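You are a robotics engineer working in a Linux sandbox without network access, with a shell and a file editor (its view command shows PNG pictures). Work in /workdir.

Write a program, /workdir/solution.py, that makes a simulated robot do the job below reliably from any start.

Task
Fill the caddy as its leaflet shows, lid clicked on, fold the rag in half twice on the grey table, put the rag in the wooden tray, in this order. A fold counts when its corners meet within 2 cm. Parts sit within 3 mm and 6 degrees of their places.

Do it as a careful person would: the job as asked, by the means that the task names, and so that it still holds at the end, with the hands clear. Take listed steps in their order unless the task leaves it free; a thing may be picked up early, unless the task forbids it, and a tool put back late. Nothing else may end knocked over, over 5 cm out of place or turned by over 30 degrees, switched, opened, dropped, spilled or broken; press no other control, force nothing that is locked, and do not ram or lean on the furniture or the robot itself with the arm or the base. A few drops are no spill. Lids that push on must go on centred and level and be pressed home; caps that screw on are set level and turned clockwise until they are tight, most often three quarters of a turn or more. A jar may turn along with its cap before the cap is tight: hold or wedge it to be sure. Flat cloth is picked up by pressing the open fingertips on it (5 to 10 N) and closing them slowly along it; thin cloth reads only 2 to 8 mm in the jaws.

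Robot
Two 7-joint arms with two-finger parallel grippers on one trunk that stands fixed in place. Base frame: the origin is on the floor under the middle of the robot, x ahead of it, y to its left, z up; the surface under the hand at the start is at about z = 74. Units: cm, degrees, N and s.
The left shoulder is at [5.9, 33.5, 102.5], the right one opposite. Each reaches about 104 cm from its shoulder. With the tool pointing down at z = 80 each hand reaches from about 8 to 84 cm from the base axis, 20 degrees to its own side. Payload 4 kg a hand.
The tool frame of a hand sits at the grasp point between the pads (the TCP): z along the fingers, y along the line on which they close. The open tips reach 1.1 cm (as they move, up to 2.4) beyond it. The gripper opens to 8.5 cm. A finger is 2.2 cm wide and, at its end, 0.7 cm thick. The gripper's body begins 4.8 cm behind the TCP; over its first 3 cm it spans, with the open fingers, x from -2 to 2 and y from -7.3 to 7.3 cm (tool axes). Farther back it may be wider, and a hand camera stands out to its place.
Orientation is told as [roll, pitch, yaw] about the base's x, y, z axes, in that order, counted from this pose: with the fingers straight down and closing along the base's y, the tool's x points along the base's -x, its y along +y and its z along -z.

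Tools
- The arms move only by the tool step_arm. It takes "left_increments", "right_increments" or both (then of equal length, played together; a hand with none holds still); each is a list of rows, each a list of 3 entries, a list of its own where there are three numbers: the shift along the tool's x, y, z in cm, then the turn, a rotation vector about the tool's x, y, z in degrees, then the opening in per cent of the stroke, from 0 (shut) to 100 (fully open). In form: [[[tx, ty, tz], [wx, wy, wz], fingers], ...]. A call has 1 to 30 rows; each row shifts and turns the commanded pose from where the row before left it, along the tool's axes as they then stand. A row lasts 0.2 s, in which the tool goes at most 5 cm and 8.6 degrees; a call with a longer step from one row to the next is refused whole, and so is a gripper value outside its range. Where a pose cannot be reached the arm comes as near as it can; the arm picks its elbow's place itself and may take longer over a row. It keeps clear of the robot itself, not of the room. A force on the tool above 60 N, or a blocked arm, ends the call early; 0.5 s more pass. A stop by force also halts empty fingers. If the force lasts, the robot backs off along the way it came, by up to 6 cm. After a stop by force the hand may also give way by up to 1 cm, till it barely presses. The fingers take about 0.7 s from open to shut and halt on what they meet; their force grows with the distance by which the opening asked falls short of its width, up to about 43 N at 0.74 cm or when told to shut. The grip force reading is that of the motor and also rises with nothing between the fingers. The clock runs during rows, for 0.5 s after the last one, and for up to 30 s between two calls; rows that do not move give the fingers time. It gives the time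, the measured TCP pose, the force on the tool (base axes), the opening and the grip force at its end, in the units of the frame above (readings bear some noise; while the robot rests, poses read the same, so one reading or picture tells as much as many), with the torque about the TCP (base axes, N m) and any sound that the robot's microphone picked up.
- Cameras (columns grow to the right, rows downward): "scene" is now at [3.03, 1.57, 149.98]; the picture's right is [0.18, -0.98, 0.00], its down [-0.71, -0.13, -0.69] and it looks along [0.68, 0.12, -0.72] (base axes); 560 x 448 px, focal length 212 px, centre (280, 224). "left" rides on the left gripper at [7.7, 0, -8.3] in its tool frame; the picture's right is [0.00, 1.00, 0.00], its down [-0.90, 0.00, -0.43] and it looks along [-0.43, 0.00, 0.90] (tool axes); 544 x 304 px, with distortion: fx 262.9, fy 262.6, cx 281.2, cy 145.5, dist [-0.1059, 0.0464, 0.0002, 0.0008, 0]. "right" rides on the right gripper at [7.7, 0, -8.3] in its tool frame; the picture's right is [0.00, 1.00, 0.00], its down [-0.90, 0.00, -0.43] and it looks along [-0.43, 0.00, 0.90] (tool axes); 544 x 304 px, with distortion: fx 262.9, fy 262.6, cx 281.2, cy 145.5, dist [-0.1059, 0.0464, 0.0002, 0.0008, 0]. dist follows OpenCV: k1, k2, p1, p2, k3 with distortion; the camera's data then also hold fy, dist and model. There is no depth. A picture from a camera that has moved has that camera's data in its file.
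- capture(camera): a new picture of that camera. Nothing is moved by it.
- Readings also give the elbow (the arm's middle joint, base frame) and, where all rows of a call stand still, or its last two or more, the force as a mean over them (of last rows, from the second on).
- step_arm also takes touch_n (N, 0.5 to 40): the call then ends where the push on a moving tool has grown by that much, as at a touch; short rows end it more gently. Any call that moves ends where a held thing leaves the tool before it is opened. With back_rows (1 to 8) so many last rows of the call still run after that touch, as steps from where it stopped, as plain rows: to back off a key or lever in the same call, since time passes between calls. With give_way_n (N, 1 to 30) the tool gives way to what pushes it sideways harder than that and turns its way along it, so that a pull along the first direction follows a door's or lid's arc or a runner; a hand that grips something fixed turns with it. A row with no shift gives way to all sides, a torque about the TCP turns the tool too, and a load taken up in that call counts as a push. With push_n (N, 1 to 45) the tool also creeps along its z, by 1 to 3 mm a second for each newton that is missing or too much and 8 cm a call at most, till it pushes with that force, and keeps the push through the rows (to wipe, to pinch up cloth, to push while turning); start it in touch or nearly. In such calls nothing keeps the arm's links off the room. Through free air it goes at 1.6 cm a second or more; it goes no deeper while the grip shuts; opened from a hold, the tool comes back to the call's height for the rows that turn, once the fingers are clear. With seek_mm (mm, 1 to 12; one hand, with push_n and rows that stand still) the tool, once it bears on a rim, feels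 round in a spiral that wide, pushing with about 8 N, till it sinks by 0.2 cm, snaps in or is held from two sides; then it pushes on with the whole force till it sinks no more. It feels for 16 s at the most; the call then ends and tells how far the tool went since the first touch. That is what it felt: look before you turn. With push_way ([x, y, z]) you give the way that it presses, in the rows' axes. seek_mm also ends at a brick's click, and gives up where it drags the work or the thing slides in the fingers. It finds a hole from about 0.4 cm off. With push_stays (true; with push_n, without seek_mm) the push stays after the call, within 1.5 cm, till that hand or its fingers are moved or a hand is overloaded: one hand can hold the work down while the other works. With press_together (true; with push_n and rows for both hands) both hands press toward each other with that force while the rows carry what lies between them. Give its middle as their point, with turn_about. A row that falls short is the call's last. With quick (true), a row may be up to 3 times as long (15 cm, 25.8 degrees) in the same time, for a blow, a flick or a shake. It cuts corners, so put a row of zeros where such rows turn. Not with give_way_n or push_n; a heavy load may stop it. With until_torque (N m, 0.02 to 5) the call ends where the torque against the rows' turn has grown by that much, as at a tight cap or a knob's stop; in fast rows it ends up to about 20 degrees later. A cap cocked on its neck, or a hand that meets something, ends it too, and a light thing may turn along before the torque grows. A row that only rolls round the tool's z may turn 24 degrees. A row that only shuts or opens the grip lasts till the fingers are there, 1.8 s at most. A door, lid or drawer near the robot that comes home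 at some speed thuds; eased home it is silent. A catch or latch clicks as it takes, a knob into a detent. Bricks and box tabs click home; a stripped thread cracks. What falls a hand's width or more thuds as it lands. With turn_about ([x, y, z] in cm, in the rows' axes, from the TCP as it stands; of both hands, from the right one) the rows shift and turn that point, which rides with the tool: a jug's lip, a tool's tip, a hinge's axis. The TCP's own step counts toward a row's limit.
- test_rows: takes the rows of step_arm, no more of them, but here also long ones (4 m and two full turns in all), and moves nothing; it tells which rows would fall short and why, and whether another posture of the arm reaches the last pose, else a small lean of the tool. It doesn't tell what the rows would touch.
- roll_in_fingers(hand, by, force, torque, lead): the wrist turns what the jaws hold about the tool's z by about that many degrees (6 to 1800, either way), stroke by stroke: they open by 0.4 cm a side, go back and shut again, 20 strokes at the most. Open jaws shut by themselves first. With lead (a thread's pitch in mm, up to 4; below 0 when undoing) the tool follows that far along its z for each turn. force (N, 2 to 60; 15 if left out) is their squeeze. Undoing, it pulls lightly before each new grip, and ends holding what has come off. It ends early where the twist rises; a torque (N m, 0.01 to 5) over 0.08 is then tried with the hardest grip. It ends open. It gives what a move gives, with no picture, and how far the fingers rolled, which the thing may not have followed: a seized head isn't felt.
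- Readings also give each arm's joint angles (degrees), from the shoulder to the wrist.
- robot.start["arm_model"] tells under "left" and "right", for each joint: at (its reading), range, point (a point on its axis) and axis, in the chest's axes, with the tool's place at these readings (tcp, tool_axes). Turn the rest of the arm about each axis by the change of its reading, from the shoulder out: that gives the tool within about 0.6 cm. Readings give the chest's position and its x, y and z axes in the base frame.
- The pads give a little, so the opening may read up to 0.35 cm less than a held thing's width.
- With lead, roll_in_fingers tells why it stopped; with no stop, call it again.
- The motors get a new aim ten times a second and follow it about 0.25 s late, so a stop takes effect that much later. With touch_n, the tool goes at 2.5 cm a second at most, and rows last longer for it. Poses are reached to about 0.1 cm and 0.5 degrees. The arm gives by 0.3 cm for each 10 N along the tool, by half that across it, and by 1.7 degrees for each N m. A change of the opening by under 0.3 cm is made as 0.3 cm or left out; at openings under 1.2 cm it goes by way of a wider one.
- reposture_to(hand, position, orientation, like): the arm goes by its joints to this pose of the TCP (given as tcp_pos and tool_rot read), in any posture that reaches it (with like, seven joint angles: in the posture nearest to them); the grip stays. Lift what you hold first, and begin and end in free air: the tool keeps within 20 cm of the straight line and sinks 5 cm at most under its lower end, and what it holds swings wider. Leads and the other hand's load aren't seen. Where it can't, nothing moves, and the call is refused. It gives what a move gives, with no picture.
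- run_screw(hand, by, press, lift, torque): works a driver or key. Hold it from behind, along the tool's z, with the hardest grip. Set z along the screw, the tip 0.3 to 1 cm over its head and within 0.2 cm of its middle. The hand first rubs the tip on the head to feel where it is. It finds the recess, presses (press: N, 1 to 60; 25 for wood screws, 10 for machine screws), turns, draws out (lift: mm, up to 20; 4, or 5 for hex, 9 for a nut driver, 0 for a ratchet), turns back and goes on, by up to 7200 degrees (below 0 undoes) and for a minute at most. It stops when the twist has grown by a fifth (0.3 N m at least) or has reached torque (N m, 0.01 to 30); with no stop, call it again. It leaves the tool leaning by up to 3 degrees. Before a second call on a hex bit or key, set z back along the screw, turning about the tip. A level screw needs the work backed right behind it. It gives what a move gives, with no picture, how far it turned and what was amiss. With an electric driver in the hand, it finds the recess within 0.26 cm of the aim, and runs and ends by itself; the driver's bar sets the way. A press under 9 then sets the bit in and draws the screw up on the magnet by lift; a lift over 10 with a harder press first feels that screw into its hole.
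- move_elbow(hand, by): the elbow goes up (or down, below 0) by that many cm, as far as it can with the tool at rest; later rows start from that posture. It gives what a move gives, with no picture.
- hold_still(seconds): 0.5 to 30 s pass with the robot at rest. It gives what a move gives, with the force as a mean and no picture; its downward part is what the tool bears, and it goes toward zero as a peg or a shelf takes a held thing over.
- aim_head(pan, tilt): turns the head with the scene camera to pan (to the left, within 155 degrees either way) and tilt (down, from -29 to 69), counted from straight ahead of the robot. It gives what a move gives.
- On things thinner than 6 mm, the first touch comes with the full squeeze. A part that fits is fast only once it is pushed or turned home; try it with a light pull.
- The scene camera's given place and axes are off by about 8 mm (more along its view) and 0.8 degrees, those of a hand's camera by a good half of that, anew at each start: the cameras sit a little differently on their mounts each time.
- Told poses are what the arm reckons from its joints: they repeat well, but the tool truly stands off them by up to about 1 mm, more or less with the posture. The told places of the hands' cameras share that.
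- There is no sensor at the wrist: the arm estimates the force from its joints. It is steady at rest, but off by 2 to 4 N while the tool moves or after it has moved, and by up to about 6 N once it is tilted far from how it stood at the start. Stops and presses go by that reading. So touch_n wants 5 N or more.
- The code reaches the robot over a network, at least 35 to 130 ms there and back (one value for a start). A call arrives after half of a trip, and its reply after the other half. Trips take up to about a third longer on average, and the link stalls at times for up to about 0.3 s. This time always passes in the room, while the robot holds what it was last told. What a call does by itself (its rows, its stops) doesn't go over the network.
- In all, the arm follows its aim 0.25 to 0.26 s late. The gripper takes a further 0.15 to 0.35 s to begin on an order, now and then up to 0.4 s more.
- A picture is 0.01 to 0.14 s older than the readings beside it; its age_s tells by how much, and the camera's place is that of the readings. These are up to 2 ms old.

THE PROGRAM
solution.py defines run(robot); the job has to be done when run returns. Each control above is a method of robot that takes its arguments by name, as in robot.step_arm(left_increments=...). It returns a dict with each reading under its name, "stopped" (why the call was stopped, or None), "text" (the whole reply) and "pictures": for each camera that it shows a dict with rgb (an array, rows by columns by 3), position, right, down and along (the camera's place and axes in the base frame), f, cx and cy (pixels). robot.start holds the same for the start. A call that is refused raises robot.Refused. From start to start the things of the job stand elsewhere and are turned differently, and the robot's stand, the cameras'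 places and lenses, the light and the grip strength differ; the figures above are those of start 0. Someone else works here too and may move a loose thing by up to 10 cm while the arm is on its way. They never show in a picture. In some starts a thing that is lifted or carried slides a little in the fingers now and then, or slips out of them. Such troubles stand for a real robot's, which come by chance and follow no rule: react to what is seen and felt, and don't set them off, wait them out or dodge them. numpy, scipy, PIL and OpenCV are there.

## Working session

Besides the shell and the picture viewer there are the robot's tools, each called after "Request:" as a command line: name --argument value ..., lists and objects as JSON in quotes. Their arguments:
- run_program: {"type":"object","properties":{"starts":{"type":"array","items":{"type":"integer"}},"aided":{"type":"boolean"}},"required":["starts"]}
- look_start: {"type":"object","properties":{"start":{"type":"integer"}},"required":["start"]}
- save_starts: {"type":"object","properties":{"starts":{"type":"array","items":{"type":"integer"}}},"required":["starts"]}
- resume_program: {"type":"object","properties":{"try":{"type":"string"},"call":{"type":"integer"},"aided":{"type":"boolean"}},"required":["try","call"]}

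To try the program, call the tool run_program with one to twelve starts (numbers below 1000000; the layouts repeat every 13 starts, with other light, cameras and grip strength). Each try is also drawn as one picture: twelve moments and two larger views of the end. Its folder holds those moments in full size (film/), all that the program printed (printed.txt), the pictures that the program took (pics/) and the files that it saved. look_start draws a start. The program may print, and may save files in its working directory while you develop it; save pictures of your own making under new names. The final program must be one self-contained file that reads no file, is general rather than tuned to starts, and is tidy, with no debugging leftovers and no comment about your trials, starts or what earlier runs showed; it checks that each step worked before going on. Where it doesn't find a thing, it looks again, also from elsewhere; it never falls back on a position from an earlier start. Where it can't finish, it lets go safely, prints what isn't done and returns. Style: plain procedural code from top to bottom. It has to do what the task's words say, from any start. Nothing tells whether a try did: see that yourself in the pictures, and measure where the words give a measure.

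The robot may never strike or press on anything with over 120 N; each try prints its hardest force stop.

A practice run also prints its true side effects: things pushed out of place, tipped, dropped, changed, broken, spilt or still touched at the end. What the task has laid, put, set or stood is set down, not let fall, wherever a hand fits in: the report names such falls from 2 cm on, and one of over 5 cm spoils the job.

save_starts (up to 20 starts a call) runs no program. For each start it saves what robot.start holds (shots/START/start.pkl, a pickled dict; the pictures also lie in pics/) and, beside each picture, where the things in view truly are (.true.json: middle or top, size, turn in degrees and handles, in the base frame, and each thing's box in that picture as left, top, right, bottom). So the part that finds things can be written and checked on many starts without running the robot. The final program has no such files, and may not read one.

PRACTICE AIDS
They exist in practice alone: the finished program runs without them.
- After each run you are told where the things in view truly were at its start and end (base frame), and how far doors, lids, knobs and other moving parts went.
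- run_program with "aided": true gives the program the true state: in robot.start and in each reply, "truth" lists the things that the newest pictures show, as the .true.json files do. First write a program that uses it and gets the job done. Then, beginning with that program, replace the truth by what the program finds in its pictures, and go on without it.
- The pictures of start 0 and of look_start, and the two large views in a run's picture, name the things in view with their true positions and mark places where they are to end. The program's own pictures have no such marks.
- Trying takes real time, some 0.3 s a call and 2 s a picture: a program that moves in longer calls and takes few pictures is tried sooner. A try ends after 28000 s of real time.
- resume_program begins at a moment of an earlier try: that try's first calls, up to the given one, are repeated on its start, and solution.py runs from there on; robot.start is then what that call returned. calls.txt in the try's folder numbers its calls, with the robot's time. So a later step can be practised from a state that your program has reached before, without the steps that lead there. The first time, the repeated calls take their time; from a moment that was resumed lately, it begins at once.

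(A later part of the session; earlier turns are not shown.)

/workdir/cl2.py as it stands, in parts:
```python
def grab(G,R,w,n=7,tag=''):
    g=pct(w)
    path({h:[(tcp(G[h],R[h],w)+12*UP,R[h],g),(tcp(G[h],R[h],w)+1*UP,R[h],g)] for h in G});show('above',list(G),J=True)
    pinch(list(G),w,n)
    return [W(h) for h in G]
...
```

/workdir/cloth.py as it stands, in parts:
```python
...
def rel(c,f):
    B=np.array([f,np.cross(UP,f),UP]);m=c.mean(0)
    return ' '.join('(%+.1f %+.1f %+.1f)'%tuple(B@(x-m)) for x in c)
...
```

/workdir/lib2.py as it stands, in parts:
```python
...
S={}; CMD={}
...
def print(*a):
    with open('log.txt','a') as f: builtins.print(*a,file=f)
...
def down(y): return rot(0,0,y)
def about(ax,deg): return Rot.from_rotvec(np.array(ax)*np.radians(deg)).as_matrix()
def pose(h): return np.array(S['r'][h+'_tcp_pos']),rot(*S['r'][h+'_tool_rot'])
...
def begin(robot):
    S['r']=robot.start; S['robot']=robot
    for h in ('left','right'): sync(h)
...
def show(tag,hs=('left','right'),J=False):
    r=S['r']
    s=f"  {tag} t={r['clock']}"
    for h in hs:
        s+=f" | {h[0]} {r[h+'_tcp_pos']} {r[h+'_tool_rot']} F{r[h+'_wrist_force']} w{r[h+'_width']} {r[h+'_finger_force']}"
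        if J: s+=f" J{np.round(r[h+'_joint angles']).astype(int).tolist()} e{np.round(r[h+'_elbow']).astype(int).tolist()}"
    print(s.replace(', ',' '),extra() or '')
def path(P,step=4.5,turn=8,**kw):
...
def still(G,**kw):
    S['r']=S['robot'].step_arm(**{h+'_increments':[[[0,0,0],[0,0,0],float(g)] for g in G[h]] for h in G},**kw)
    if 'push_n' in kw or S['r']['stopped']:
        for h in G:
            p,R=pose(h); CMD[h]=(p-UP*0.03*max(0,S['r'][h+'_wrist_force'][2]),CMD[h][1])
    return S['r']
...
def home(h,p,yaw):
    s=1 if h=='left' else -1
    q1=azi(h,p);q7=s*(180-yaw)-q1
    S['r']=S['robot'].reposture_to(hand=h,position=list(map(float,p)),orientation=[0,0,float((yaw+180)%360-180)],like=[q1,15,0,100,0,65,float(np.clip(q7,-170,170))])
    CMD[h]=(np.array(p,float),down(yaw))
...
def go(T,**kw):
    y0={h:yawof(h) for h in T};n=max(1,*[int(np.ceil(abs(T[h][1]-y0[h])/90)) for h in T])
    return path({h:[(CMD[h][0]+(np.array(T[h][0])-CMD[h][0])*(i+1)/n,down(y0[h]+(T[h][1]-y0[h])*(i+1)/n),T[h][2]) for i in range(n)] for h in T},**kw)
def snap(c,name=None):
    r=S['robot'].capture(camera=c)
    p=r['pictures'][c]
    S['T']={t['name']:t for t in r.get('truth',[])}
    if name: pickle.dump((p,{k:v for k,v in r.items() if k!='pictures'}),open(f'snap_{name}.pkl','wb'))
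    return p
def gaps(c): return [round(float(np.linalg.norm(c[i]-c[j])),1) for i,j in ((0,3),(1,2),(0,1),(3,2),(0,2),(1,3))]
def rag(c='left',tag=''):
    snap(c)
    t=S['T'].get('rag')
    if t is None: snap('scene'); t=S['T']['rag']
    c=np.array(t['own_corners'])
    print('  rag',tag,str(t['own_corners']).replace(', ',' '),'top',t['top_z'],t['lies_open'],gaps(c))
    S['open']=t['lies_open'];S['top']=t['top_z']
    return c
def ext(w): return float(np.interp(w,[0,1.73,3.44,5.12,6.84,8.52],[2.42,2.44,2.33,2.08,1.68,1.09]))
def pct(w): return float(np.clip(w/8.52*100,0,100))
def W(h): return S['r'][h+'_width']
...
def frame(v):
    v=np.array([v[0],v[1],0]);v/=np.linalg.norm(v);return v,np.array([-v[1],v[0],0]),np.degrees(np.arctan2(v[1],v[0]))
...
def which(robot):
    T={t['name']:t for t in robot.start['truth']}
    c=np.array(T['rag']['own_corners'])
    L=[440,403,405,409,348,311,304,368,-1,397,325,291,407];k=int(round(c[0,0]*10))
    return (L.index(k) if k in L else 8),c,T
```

View /workdir/v/m.png

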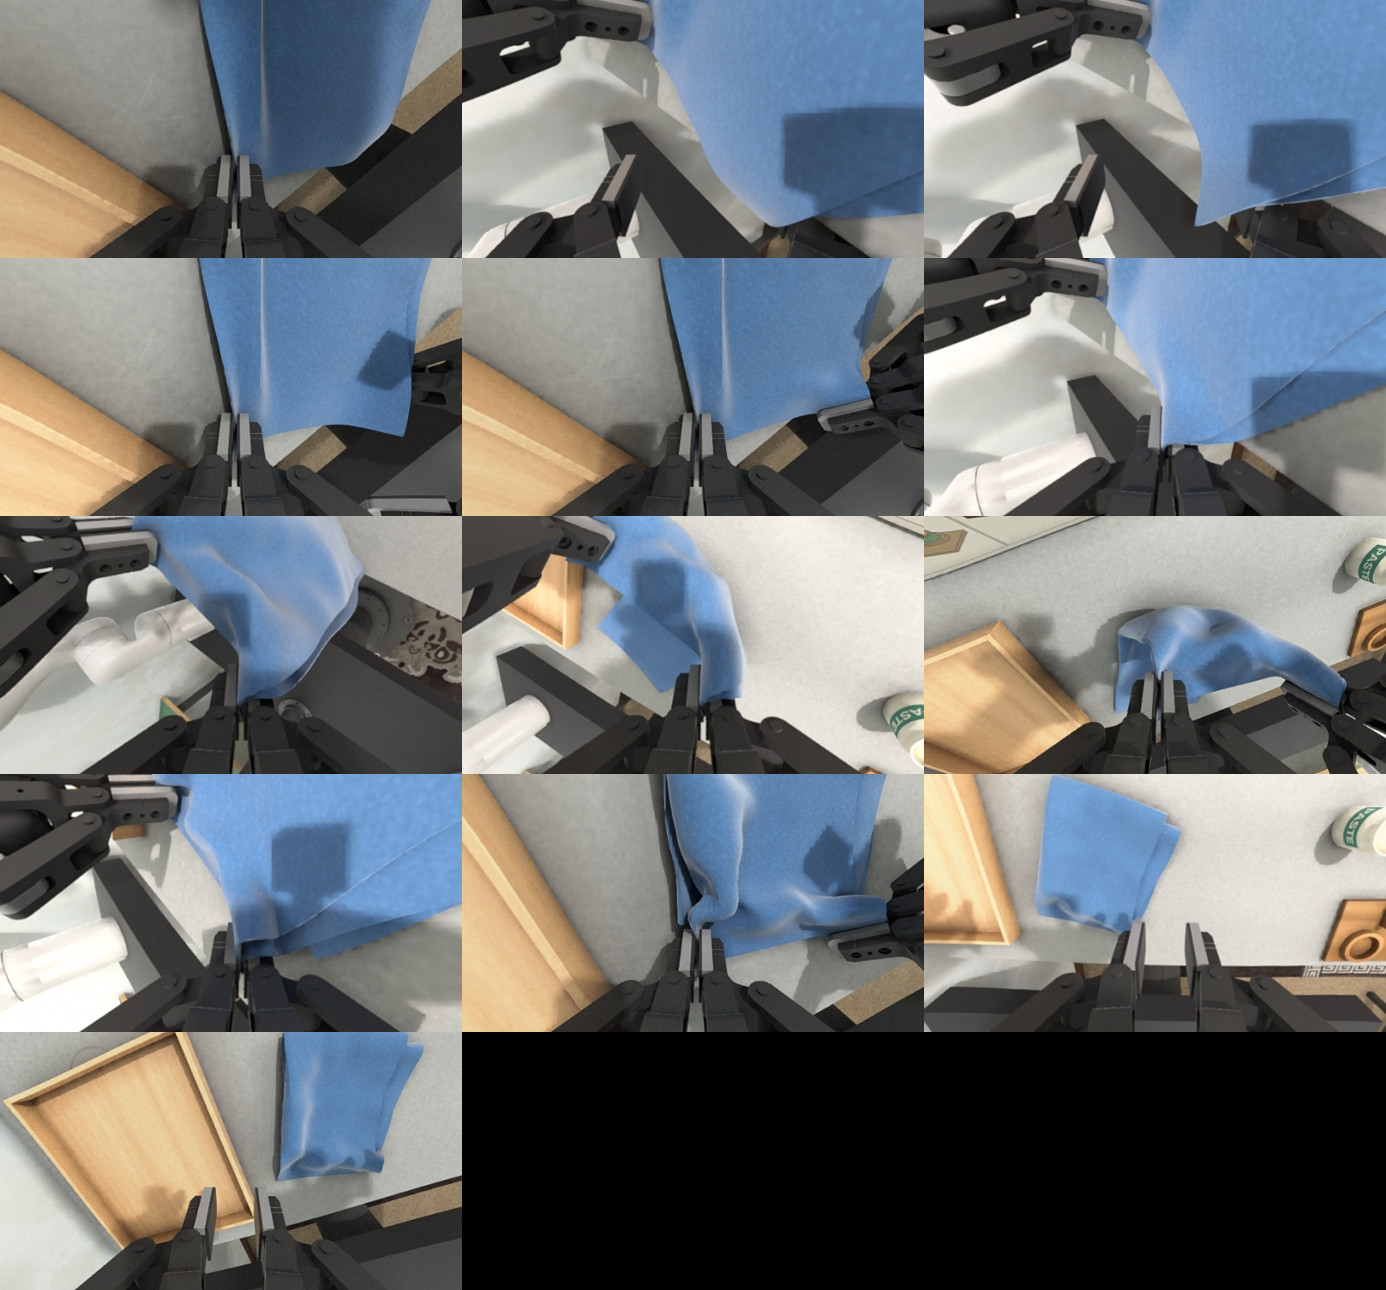

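```bash
cd /workdir && cat > cl6.py <<'E'
EX=np.array([1.,0,0]);EY=np.array([0,1.,0]);HS=('left','right')
SH={'left':np.array([5.9,33.5,102.5]),'right':np.array([5.9,-33.5,102.5])}
def fit(h,p,R,lo=25.5,hi=69):
    for i in range(120):
        v=p-33.3*R[:,2]-SH[h];d=np.linalg.norm(v)
        if lo<=d<=hi: break
        ax=np.cross(R[:,2],v);R=about(ax/np.linalg.norm(ax),.5 if d>hi else -.5)@R
    return R
def tip(h):
    return CMD[h][0]+2.42*CMD[h][1][:,2]
def T_(h,p,R,g=0):
    p=np.array(p,float);R=fit(h,p,R);return (p-2.42*R[:,2],R,g)
def run_(st,L,**kw):
    q=[st(*x) for x in L];path({h:[k[h] for k in q] for h in q[0]},**kw)
def f1E(c,edge,yc,d=3.3,th=75,il=2.3,tl=15,tr=0):
    ex,ey,a=frame(c[3]-c[0]+c[2]-c[1]);c[:,2]=74
    home('left',[45,20,100],a+90);home('right',[45,-22,100],a+270)
    R={'left':down(a+90),'right':down(a+270)}
    G={'left':(c[0]+c[3])/2-il*ey-.1*ex,'right':(c[1]+c[2])/2+3*ey-.1*ex}
    ws=grab(G,R,4.5);C=c.mean(0)-.1*ex
    Z=about(UP,th);F=np.array([edge-d,yc,0])+Z@[13.5,-18.1,0];y=F[1]-9
    P=F-Z@[4,0,0]
    def st(x,y,z,t,f):
        Q=about(UP,t-a);return {h:T_(h,np.array([x,y,74+z])+Q@(G[h]-C),Q@about(ey,f*(tl if h=='left' else tr))@R[h]) for h in G}
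    run_(st,[(C[0]-4,C[1],9,a,0),(edge-2,y,16,0,0)],step=3)
    run_(st,[(edge-2,y,11,0,0),(edge+6,y,9,th*.3,0),(edge+12,y+1.5,7.5,th*.7,.3),(P[0],P[1],4.5,th,.7),(F[0],F[1],1.2,th,1)],step=2);show('laid',J=True)
    h='right';still({h:[28]*3})
    path({h:[(CMD[h][0]+UP*3,CMD[h][1],28)]},step=1)
    path({h:[(CMD[h][0]+UP*12-[6,8,0],CMD[h][1],28)]})
    c=rag('left')
    print('= fold1E',ws,Z.T@(c[0]-c[3]),Z.T@(c[1]-c[2]),S['top'],'corner',c[0]-[edge,yc,74],c[3]-[edge,yc,74])
    return c
def pad(L,R,w,n=UP,g=None):
    y=R[:,1]*np.sign(R[:,1]@n)
    return (np.array(L,float)-ext(w)*R[:,2]+y*w/2,R,pct(w if g is None else g))
def held(c,idx,h):
    p,R=pose(h);t=p+2.42*R[:,2]
    return ' '.join(str(R.T@(c[i]-t)) for i in idx)
def scoop(x,y,tau=48,w=8,low=-2.6,top=.2):
    h='right';Rf=lambda t:about(EX,t)@down(180)
    R=fit(h,np.array([x,y,74.]),Rf(tau),25)
    go({h:([x+12,y-12,96],180,pct(w))})
    path({h:[pad((x+2,y-6,86),Rf(20),w),pad((x,y-5,77),Rf(32),w),pad((x,y-4.5,74+low),Rf(38),w)]});show('down',[h],J=True)
    path({h:[pad((x,y-.5,74+low),R,w)]},step=2);snap(h)
    path({h:[pad((x,y-.5,73),R,w),pad((x,y,74+top),R,w)]},step=.8);show('scooped',[h],J=True);snap(h)
    ws=[8,7,6,5,4,3,2.3,1.6,1,.5,0,0,0]
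    path({h:[pad((x,y,74+top),R,ws[i],UP,ws[min(i+1,12)]) for i in range(13)]});show('shut',[h])
    return W(h)
def let_go(back,up=(.3,3)):
    L=tip('right');R=CMD['right'][1];pl=CMD['left']
    path({'right':[pad(L,R,w,UP,g) for w,g in((0,.8),(.8,1.6),(1.6,2.4),(2.4,2.4),(2.4,2.4))],'left':[(pl[0],pl[1],28)]*5})
    path({'right':[pad(L+back*2.5+up[0]*UP,R,2.4),pad(L+back*4.5+up[1]*UP,R,2.4)],'left':[(pl[0]+UP*2,pl[1],28),(pl[0]+UP*5,pl[1],28)]},step=.8)
    return L
def rep(tag,u,cam='right'):
    c=rag(cam);print('= '+tag,rel(c,u),'MAX',max(gaps(c)),S['top'],S['open']);return c
def f2F(c,edge,ye,tau=48,b=2,xg=2.2,th=75,hc=15,reach=21.5):
    P=(c[0]+c[3])/2;P[2]=74
    w=scoop(edge-xg,P[1]+b,tau);c=rag('right');o=f'= grip {w} {held(c,(0,3),"right")}'
    TR=tip('right');TR[2]=74;D=tip('left')-TR;D[2]=0
    Z=about(UP,th);u=Z@-EY;nv=Z@EX;O=np.array([edge,ye,74.]);B=np.array([u,nv,UP])
    def st(s,z,ta,lean,n=0):
        p=O+s*u+n*nv+z*UP
        return {'right':T_('right',p,about(EX,ta)@down(180)),'left':T_('left',p+D,Z@about(EX,-lean)@about(EY,12)@down(90))}
    s0,n0,_=B@(TR-O)
    run_(st,[(s0,3,tau,0,n0),(s0+1,14,40,5,n0),(-3,35,30,10)],step=3);show('up',J=True)
    c=rag('right');f=lambda c,i:' '.join(str(B@(c[k]-O)) for k in i)
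    print(o,'up',[W(h) for h in HS],held(c,(0,3),'right'),'tail',f(c,(1,2)))
    run_(st,[(-3,22,30,10),(8,hc+2,30,0),(reach,hc,30,0)],step=2.5);show('combed',J=True)
    c=rag('right');snap('left');snap('scene');print('= combed',f(c,(1,2)))
    E=B@((c[1]+c[2])/2-O);bu,bn,_=B@(TR-P)
    r=16-bu;sf=E[0]+bu+r;n=E[1]+bn
    run_(st,[(sf-r*np.sin(t),1.1+(r-.5)*np.cos(t),30+15*t/1.57,5*t/1.57,n) for t in np.radians([10,30,50,70,82,90])],step=1.5);show('laid',J=True)
    c=rag('right');print('= laid',f(c,(0,1,2,3)),'b %.1f %.1f'%(bu,bn));snap('left')
    L=let_go(-EY)
    path({'right':[T_('right',L-EY*12+16*UP+8*EX,down(180),28)],'left':[(CMD['left'][0]+UP*14+8*EX,down(90+th),28)]})
    c=rep('FOLD',u);snap('left')
    return c
def slide(c,edge,th=75,d=3.3,n=5):
    Z=about(UP,th);u=Z@-EY;nv=Z@EX;P=c.mean(0);P[2]=74;h='left';R=down(90+th);G=P+5*u+6.5*nv
    dx=edge-d-P[0]
    path({h:[(G+UP*10,R,90),(G+UP*2.8,R,90)]});still({h:[90]*8},push_n=n);show('press',[h])
    path({h:[(CMD[h][0]+dx*EX,R,90)]},step=.6,push_n=n);show('slid',[h])
    path({h:[(CMD[h][0]+UP*14,R,90)]})
    c=rep('slid',u,'left');print('=   at',c.mean(0)-P-[dx,0,0])
    return c
def transfer(c,edge,T,th=75,tau=48,b=2,xg=2.2,w=5,th3=82):
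    Z=about(UP,th);u=Z@-EY;nv=Z@EX;P=c.mean(0);P[2]=74
    G={'left':P+15.8*u+2.6*nv};R={'left':about(u,-10)@down(180+th)}
    go({'left':(G['left']+10*nv+20*UP,180+th,pct(w))})
    ws=scoop(edge-xg,P[1]+b,tau);c=rag('right');o=f'= grip {ws} {held(c,range(4),"right")}'
    ws=grab(G,R,w);snap('left')
    TR=tip('right');TR[2]=74;D=G['left']-TR-.7*u
    t=np.array(T['wooden tray']['top']);Z3=about(UP,th3);u3=Z3@-EY;n3=Z3@EX;F=t-7*u3-5*n3;F[2]=74
    def st(p,z,tt,ta,lean):
        Q=about(UP,tt-th);p=p+z*UP
        return {'right':T_('right',p,about(EX,ta)@down(180)),'left':T_('left',p+Q@D,about(EX,lean)@Q@R['left'])}
    run_(st,[(TR,3,th,tau,0),(TR+2*EX+5*EY,10,th,45,5),(TR+6*EX+9*EY,19,th3,40,10)],step=2.5);show('lifted',J=True)
    c=rag('right');snap('scene');print(o,ws,'up',[W(h) for h in HS],held(c,range(4),'right'))
    run_(st,[(F+14*n3,19,th3,55,20),(F+14*n3,14,th3,60,20),(F+10*n3,10,th3,55,20),(F+4*n3,5,th3,45,15),(F,1.7,th3,35,10)],step=2);show('in',J=True)
    rep('in',u3);snap('left')
    back=-CMD['right'][1][:,2]*[1,1,0];L=let_go(back/np.linalg.norm(back)*.7,(1.5,5))
    path({'right':[T_('right',L-EY*20+18*UP,about(EX,20)@down(180),28)],'left':[(CMD['left'][0]+UP*14,CMD['left'][1],28)]})
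    c=rep('TRAY',u3,'left');snap('right')
    return c
E
cat > main.py <<'E'
def run(robot):
    import os
    begin(robot);k=int(os.getcwd().split('start')[-1])
    s,c,T=which(robot)
    edge=T['grey table']['top'][0]-29;ty=T['grey table']['top'][1]
    print('== start',k)
    try:
        yc=np.clip(5,ty-7,ty+9)
        c=f1E(c,edge,yc);c=f2F(c,edge,np.clip(5,ty-5,ty+9)+1)
        if max(gaps(c))<3.5: c=slide(c,edge);c=transfer(c,edge,T)
    except Abort: snap('right');snap('scene')
E
cat lib2.py cloth.py cl2.py cl6.py main.py > solution.py && python3 mock.py 1 4 && sed -i 's/<3.5: c=slide/<99: c=slide/' solution.py && python3 mock.py 1 && cat lib2.py cloth.py cl2.py cl6.py main.py > solution.py
```

```text
mock ok 1 57.7
mock ok 4 57.2Traceback (most recent call last):
  File "/workdir/mock.py", line 35, in <module>
    m=M(int(k));runpy.run_path('/workdir/solution.py')['run'](m);print('mock ok',k,m.r['clock'])
                ~~~~~~~~~~~~~~~~~~~~~~~~~~~~~~~~~~~~~~~~~~~~~^^^
  File "/workdir/solution.py", line 371, in run
    if max(gaps(c))<99: c=slide(c,edge);c=transfer(c,edge,T)
                                          ~~~~~~~~^^^^^^^^^^
  File "/workdir/solution.py", line 350, in transfer
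    t=np.array(T['wooden tray']['top']);Z3=about(UP,th3);u3=Z3@-EY;n3=Z3@EX;F=t-7*u3-5*n3;F[2]=74
               ~~~~~~~~~~~~~~~~^^^^^^^
KeyError: 'top'
```

```bash
cd /workdir && ls && cat lib2.py && cat cloth.py && cat cl2.py
```

```text
cl2.py
cl3.py
cl4.py
cl5.py
cl6.py
cloth.py
grid.py
kin.py
lg.sh
lib0.py
lib1.py
lib2.py
main.py
mock.py
mont.py
pics
rel.py
runs
shots
solution.py
start0
t1.py
t2.py
t3.py
v
vis0.py
import numpy as np, cv2, pickle, time, builtins
from scipy.spatial.transform import Rotation as Rot
np.set_printoptions(precision=1,suppress=True,linewidth=200)
R0=np.diag([-1.,1,-1]); UP=np.array([0,0,1.])
S={}; CMD={}
class Abort(Exception): pass
def print(*a):
    with open('log.txt','a') as f: builtins.print(*a,file=f)
def rot(r=0,p=0,y=0): return Rot.from_euler('xyz',[r,p,y],degrees=True).as_matrix()@R0
def down(y): return rot(0,0,y)
def about(ax,deg): return Rot.from_rotvec(np.array(ax)*np.radians(deg)).as_matrix()
def pose(h): return np.array(S['r'][h+'_tcp_pos']),rot(*S['r'][h+'_tool_rot'])
def sync(h): CMD[h]=pose(h)
def begin(robot):
    S['r']=robot.start; S['robot']=robot
    for h in ('left','right'): sync(h)
def extra(): return [l[:110] for l in S['r']['text'].split('\n') if l and not l.startswith(('clock','left_','right_','chest','head pan','left joints','right joints','stops so'))]
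def show(tag,hs=('left','right'),J=False):
    r=S['r']
    s=f"  {tag} t={r['clock']}"
    for h in hs:
        s+=f" | {h[0]} {r[h+'_tcp_pos']} {r[h+'_tool_rot']} F{r[h+'_wrist_force']} w{r[h+'_width']} {r[h+'_finger_force']}"
        if J: s+=f" J{np.round(r[h+'_joint angles']).astype(int).tolist()} e{np.round(r[h+'_elbow']).astype(int).tolist()}"
    print(s.replace(', ',' '),extra() or '')
def path(P,step=4.5,turn=8,**kw):
    robot=S['robot']
    cur={h:CMD[h] for h in P}; rows={h:[] for h in P}
    for k in range(len(next(iter(P.values())))):
        n=1
        for h in P:
            n=max(n,int(np.ceil(np.linalg.norm(np.array(P[h][k][0])-cur[h][0])/step)),int(np.ceil(np.degrees(Rot.from_matrix(cur[h][1].T@P[h][k][1]).magnitude())/turn)))
        for h in P:
            p1,Rb,g=P[h][k];p1=np.array(p1,float);p0,R=cur[h]
            rv=Rot.from_matrix(R.T@Rb).as_rotvec()
            for i in range(n):
                rows[h].append([(R.T@(p1-p0)/n).tolist(),np.degrees(rv/n).tolist(),float(g)])
                R=R@Rot.from_rotvec(rv/n).as_matrix()
            cur[h]=(p1,Rb)
    n=len(next(iter(rows.values())))
    for i in range(0,n,30):
        S['r']=robot.step_arm(**{h+'_increments':rows[h][i:i+30] for h in P},**kw)
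        if S['r']['stopped'] or 'out of reach' in S['r']['text']:
            if 'touch_n' not in kw:
                print('!!',S['r']['stopped'],extra());show('!!',J=True)
                if not S.get('goon'): raise Abort()
            break
    for h in P:
        CMD[h]=cur[h]
        if S['r']['stopped'] or 'push_n' in kw or np.linalg.norm(pose(h)[0]-cur[h][0])>.35: sync(h)
    return S['r']
def still(G,**kw):
    S['r']=S['robot'].step_arm(**{h+'_increments':[[[0,0,0],[0,0,0],float(g)] for g in G[h]] for h in G},**kw)
    if 'push_n' in kw or S['r']['stopped']:
        for h in G:
            p,R=pose(h); CMD[h]=(p-UP*0.03*max(0,S['r'][h+'_wrist_force'][2]),CMD[h][1])
    return S['r']
def azi(h,p):
    s=1 if h=='left' else -1
    return -s*np.degrees(np.arctan2(p[1]-33.5*s,p[0]-6))
def home(h,p,yaw):
    s=1 if h=='left' else -1
    q1=azi(h,p);q7=s*(180-yaw)-q1
    S['r']=S['robot'].reposture_to(hand=h,position=list(map(float,p)),orientation=[0,0,float((yaw+180)%360-180)],like=[q1,15,0,100,0,65,float(np.clip(q7,-170,170))])
    CMD[h]=(np.array(p,float),down(yaw))
def yawof(h):
    s=1 if h=='left' else -1
    est=180-s*(S['r'][h+'_joint angles'][6]+azi(h,CMD[h][0]))
    y=np.degrees(np.arctan2(-CMD[h][1][0,1],CMD[h][1][1,1]))
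    return est+(y-est+180)%360-180
def go(T,**kw):
    y0={h:yawof(h) for h in T};n=max(1,*[int(np.ceil(abs(T[h][1]-y0[h])/90)) for h in T])
    return path({h:[(CMD[h][0]+(np.array(T[h][0])-CMD[h][0])*(i+1)/n,down(y0[h]+(T[h][1]-y0[h])*(i+1)/n),T[h][2]) for i in range(n)] for h in T},**kw)
def snap(c,name=None):
    r=S['robot'].capture(camera=c)
    p=r['pictures'][c]
    S['T']={t['name']:t for t in r.get('truth',[])}
    if name: pickle.dump((p,{k:v for k,v in r.items() if k!='pictures'}),open(f'snap_{name}.pkl','wb'))
    return p
def gaps(c): return [round(float(np.linalg.norm(c[i]-c[j])),1) for i,j in ((0,3),(1,2),(0,1),(3,2),(0,2),(1,3))]
def rag(c='left',tag=''):
    snap(c)
    t=S['T'].get('rag')
    if t is None: snap('scene'); t=S['T']['rag']
    c=np.array(t['own_corners'])
    print('  rag',tag,str(t['own_corners']).replace(', ',' '),'top',t['top_z'],t['lies_open'],gaps(c))
    S['open']=t['lies_open'];S['top']=t['top_z']
    return c
def ext(w): return float(np.interp(w,[0,1.73,3.44,5.12,6.84,8.52],[2.42,2.44,2.33,2.08,1.68,1.09]))
def pct(w): return float(np.clip(w/8.52*100,0,100))
def W(h): return S['r'][h+'_width']
def pinch(hs,w,n=7,rows=12):
    g=pct(w)
    still({h:[g]*4 for h in hs},push_n=n);show('push',hs)
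    still({h:list(np.linspace(g,0,rows))+[0,0] for h in hs},push_n=n);show('shut',hs)
def frame(v):
    v=np.array([v[0],v[1],0]);v/=np.linalg.norm(v);return v,np.array([-v[1],v[0],0]),np.degrees(np.arctan2(v[1],v[0]))
def tcp(tip,R,w=0):
    z=R[:,2];s=np.linalg.norm(z[:2])
    return tip-z*ext(w)+UP*1.1*s
def which(robot):
    T={t['name']:t for t in robot.start['truth']}
    c=np.array(T['rag']['own_corners'])
    L=[440,403,405,409,348,311,304,368,-1,397,325,291,407];k=int(round(c[0,0]*10))
    return (L.index(k) if k in L else 8),c,T
def pinch(hs,w,n=7,rows=12,unload=False):
    g=pct(w)
    still({h:[g]*8 for h in hs},push_n=n);show('push',hs)
    still({h:list(np.linspace(g,0,rows))+[0,0] for h in hs},push_n=n);show('shut',hs)
    if unload:
        path({h:[(CMD[h][0]+UP*z,CMD[h][1],0) for z in (.1,.2,.3,.4,.5,.5,.5,.5)] for h in hs});show('unload',hs)
def arc(G,R,f,pts,g=0,**kw):
    ax=np.cross(UP,f)
    P={h:[] for h in G}
    for h in G:
        for s,z,t in pts:
            Rt=about(ax,t)@R[h];P[h].append((G[h]+s*f+z*UP-2.42*Rt[:,2],Rt,g))
    path(P,**kw)
def release(hs,g=28):
    still({h:[g]*3 for h in hs})
    path({h:[(CMD[h][0]-CMD[h][1][:,2]*5,CMD[h][1],g)] for h in hs},step=1)
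    path({h:[(CMD[h][0]+UP*14,CMD[h][1],g)] for h in hs})
def rel(c,f):
    B=np.array([f,np.cross(UP,f),UP]);m=c.mean(0)
    return ' '.join('(%+.1f %+.1f %+.1f)'%tuple(B@(x-m)) for x in c)
def fold(G,R,f,L,up,dn,w,n=7,tag='',**kw):
    g=pct(w)
    path({h:[(tcp(G[h],R[h],w)+12*UP,R[h],g),(tcp(G[h],R[h],w)+1*UP,R[h],g)] for h in G});show('above',J=True)
    pinch(list(G),w,n,**kw);o=f'{tag} w={[W(h) for h in G]}'
    arc(G,R,f,up,step=2);show('lift',J=True)
    c=rag('left','hang'+tag);o+=f'{[W(h) for h in G]} hang {rel(c,f)} z{c[:,2].mean()-74-up[-1][1]:.1f}'
    arc(G,R,f,dn,step=1.5);show('laid',J=True)
    c=rag('left','laid'+tag);o+=f'\n=      laid {rel(c,f)} {max(gaps(c))}'
    release(list(G))
    c=rag('left','end'+tag);snap('right');o+=f'\n=      end  {rel(c,f)} MAX {max(gaps(c))} top {S["top"]} {S["open"]}'
    S['o']=o
    return c
def optionI(c,w=5,io=1,ic=2.5,t=6,n=7,bias=0,**kw):
    ex,ey,a=frame(c[3]-c[0]+c[2]-c[1]);c[:,2]=74
    home('left',[45,20,100],a+270);home('right',[45,-22,100],a+90)
    G={'left':(c[0]+c[3])/2-3*ey-.4*ex,'right':(c[1]+c[2])/2+3*ey-.2*ex}
    c=fold(G,{'left':down(a-90),'right':down(a+90)},ex,15,[(-4,9,0),(-16,16,0)],[(-10,11,0),(-3,5,20),(1,1.2,30)],4.5,tag='1')
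    print('= fold1',c[0]-c[3],c[1]-c[2],S['top'])
    e=c[0]+c[3]-c[1]-c[2];ex,ey,a=frame([e[1],-e[0]]);m=c.mean(0)+bias*ey;m[2]=74
    R={'left':about(ey,t)@down(a+180),'right':about(ey,-t)@down(a)}
    G={'right':m+io*ex,'left':m+(14.6-ic)*ex}
    go({'right':(G['right']-14*ey-3*ex+22*UP,a+360,50),'left':(G['left']+10*ey+22*UP,a+180,50)})
    return fold(G,R,-ey,18,[(-4,9,0),(-18,20,0)],[(-6,15,0),(4,7,10),(11,1.2,20)],w,n,tag='2',**kw)
def optionII(c,w=5,io=3,ic=3,n=7,bias=0,**kw):
    ex,ey,a=frame(c[3]-c[0]+c[2]-c[1]);c[:,2]=74
    home('left',[45,20,100],a+180);home('right',[40,-22,100],a+180)
    G={'left':(c[2]+c[3])/2-4.5*ex,'right':(c[1]+c[0])/2+5*ex}
    R={'left':about(ey,-10)@down(a+180),'right':down(a+180)}
    go({'right':(G['right']+20*UP,a+180,50),'left':(G['left']+20*UP,a+180,50)})
    c=fold(G,R,-ey,18,[(-4,9,0),(-14,19,0)],[(-6,14,0),(2,7,10),(9,1.2,20)],4.5,tag='1')
    print('= fold1',c[0]-c[1],c[3]-c[2],S['top'])
    ex,ey,a=frame(c[3]-c[0]+c[2]-c[1]);m=c.mean(0)+bias*ex;m[2]=74
    G={'left':m-io*ey,'right':m-(17.6-ic)*ey}
    go({'right':(G['right']-8*ey+22*UP,a+90,50),'left':(G['left']+8*ey+22*UP,a+270,50)})
    return fold(G,{'left':down(a-90),'right':down(a+90)},ex,15,[(-4,9,0),(-21,17,0)],[(-21,11,0),(-12,9,0),(-3,5,20),(2,1.2,30)],w,n,tag='2',**kw)
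def carry(G,R,C0,pts,g=0,**kw):
    # pts: (x, y, z, turn about the vertical, lay tilt); C0 is the middle between the finger tips
    P={h:[] for h in G}
    for x,y,z,yaw,t in pts:
        Z=about(UP,yaw);T=about(S['axis'],t)
        for h in G:
            Rt=Z@T@R[h];P[h].append((np.array([x,y,74+z])+Z@(G[h]-C0)-2.42*Rt[:,2],Rt,g))
    return path(P,**kw)
def second(c,edge,w=6,io=1,ic=2.3,t=6,n=7,bias=.25,yc=3,turn=90,tilt=30,low=11,**kw):
    e=c[0]+c[3]-c[1]-c[2];ex,ey,a=frame([e[1],-e[0]]);m=c.mean(0)+bias*ey;m[2]=74
    R={'left':about(ey,t)@down(a+180),'right':about(ey,-t)@down(a)}
    G={'right':m+io*ex,'left':m+(14.6-ic)*ex};g=pct(w)
    go({'right':(G['right']-14*ey-3*ex+22*UP,a+360,g),'left':(G['left']+10*ey+22*UP,a+180,g)})
    path({h:[(tcp(G[h],R[h],w)+12*UP,R[h],g),(tcp(G[h],R[h],w)+1*UP,R[h],g)] for h in G});show('above',J=True)
    pinch(list(G),w,n,**kw)
    c1=rag('left');sg=-np.sign((c-c.mean(0))@ey)
    print('= pinch w',[(W(h),S['r'][h+'_finger_force']) for h in G],'in',sg*((c1-c)@ey),'left',-sg*((c1-m)@ey),'top',S['top'])
    C=(G['left']+G['right'])/2;S['axis']=ex
    carry(G,R,C,[(C[0],C[1],4,0,0)],step=.7)
    carry(G,R,C,[(C[0],C[1],19,0,0)],step=2)
    c=rag('left','hang');print('= hang w',[(W(h),S['r'][h+'_finger_force']) for h in G],rel(c,-ey),'z %.1f'%(c[:,2].mean()-93),'top',S['top'])
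    T=turn-a
    carry(G,R,C,[(edge-3,yc,19,T,0)],step=2,turn=5);show('turned',J=True)
    carry(G,R,C,[(edge-3,yc,low,T,0),(edge+6,yc,low-2,T,0),(edge+15,yc,5,T,tilt*.7),(edge+21,yc,1.2,T,tilt)],step=1.5);show('laid',J=True)
    f=about(UP,T)@-ey
    c=rag('left','laid');print('= laid',rel(c,f),max(gaps(c)))
    release(list(G))
    c=rag('left','end');snap('right');print('= end ',rel(c,f),'MAX',max(gaps(c)),'top',S['top'],S['open'])
    return c
def first(c,edge):
    ex,ey,a=frame(c[3]-c[0]+c[2]-c[1]);c[:,2]=74
    home('left',[45,20,100],a+270);home('right',[45,-22,100],a+90)
    R={'left':down(a-90),'right':down(a+90)}
    G={'left':(c[0]+c[3])/2-3*ey+.2*ex,'right':(c[1]+c[2])/2+3*ey+.2*ex}
    c=fold(G,R,ex,15,[(-4,9,0),(-20,16,0)],[(-20,11,0),(-12,9,0),(-3,5,20),(2,1.2,30)],5.6,tag='1')
    print('= fold1',c[0]-c[3],c[1]-c[2],S['top'])
    return c
def grab(G,R,w,n=7,tag=''):
    g=pct(w)
    path({h:[(tcp(G[h],R[h],w)+12*UP,R[h],g),(tcp(G[h],R[h],w)+1*UP,R[h],g)] for h in G});show('above',list(G),J=True)
    pinch(list(G),w,n)
    return [W(h) for h in G]
def f1A(c,edge):
    ex,ey,a=frame(c[3]-c[0]+c[2]-c[1]);c[:,2]=74
    home('left',[45,20,100],a+270);home('right',[45,-22,100],a+90)
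    R={'left':down(a-90),'right':down(a+90)}
    G={'left':(c[0]+c[3])/2-3*ey-.1*ex,'right':(c[1]+c[2])/2+3*ey-.1*ex}
    ws=grab(G,R,4.5)
    arc(G,R,ex,[(-4,9,0),(-20,16,0)],step=2)
    arc(G,R,ex,[(-20,11,0),(-12,9,0),(-3,5,15),(1,1.2,20)],step=1.5);show('laid',J=True)
    release(list(G));c=rag('left')
    print('= fold1A',ws,c[0]-c[3],c[1]-c[2],S['top'])
    return c
def f1B(c,edge,io=3.5,ic=2.5,t=18,w=4.5):
    ex,ey,a=frame(c[3]-c[0]+c[2]-c[1]);c[:,2]=74
    home('left',[45,20,100],a+180);home('right',[40,-22,100],a+180)
    G={'left':(c[2]+c[3])/2-ic*ex,'right':(c[1]+c[0])/2+io*ex}
    R={'left':about(ey,-t)@down(a+180),'right':about(ey,-6)@down(a+180)}
    path({h:[(tcp(G[h],R[h],w)+16*UP-4*ex,R[h],pct(w))] for h in G})
    ws=grab(G,R,w)
    G={h:G[h]-1*ex for h in G}
    arc(G,R,ey,[(-4,9,0),(-14,19,0)],step=2);show('lift',J=True)
    c=rag('left');print('= hang1',rel(c,ey),'z %.1f'%(c[:,2].mean()-93))
    arc(G,R,ey,[(-6,14,0),(2,7,10),(9,1.2,20)],step=1.5);show('laid',J=True)
    release(list(G));c=rag('left')
    print('= fold1B',ws,c[0]-c[1],c[3]-c[2],S['top'])
    return c
def comb(G,R,C,edge,T,L,yc,tilt=20,low=10):
    carry(G,R,C,[(edge-3,yc,L+1,T,0)],step=2,turn=5);show('out',J=True)
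    carry(G,R,C,[(edge-3,yc,low,T,0),(edge+6,yc,low-2,T,0),(edge+L-3,yc,4.5,T,tilt*.7),(edge+L+3,yc,1.2,T,tilt)],step=1.5);show('laid',J=True)
    f=np.array([1.,0,0])
    c=rag('left','laid');print('= laid',rel(c,f),max(gaps(c)))
    release(list(G))
    c=rag('left','end');print('= end ',rel(c,f),'MAX',max(gaps(c)),'top',S['top'],S['open'],'at',c.mean(0)-[edge,yc,74])
    return c
def f2A(c,edge,yc,w=5,io=1,ic=2.3):
    e=c[0]+c[3]-c[1]-c[2];ex,ey,a=frame([e[1],-e[0]]);m=c.mean(0);m[2]=74
    R={'left':about(ey,7)@down(a+180),'right':about(ey,-16)@down(a+180)}
    G={'right':m+io*ex,'left':m+(14.6-ic)*ex};g=pct(w)
    go({'right':(G['right']-14*ey-8*ex+22*UP,a+180,g),'left':(G['left']+10*ey+22*UP,a+180,g)})
    path({h:[(tcp(G[h],R[h],w)+18*UP+(10 if h=='left' else -14)*ey,R[h],g)] for h in G})
    ws=grab(G,R,w);C=(G['left']+G['right'])/2;S['axis']=ex
    carry(G,R,C,[(C[0],C[1],4,0,0)],step=.7);carry(G,R,C,[(C[0],C[1],19,0,0)],step=2)
    c=rag('left','hang');print('= hang',ws,[W(h) for h in G],rel(c,-ey),'z %.1f'%(c[:,2].mean()-93))
    return comb(G,R,C,edge,90-a,18,yc)
def f2B(c,edge,yc,w=5,io=2.5,ic=2.5):
    ex,ey,a=frame(c[3]-c[0]+c[2]-c[1]);m=c.mean(0);m[2]=74
    G={'right':m+io*ey,'left':m+(17.6-ic)*ey};g=pct(w)
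    R={'left':about(ex,-6)@down(a-90),'right':about(ex,6)@down(a+90)}
    go({'right':(G['right']-12*ey+22*UP,a+90,g),'left':(G['left']+10*ey+22*UP,a+270,g)})
    ws=grab(G,R,w);C=(G['left']+G['right'])/2;S['axis']=ey
    carry(G,R,C,[(C[0],C[1],4,0,0)],step=.7);carry(G,R,C,[(C[0],C[1],16,0,0)],step=2)
    c=rag('left','hang');print('= hang',ws,[W(h) for h in G],rel(c,ex),'z %.1f'%(c[:,2].mean()-90))
    return comb(G,R,C,edge,-a,15,yc)
def views(m):
    go({'right':([35,-30,105],90,50)})
    go({'left':(m+[0,0,22],180,100)});snap('left','top')
    go({'left':(m+[4,-6,10],180,100)});snap('left','near')
```

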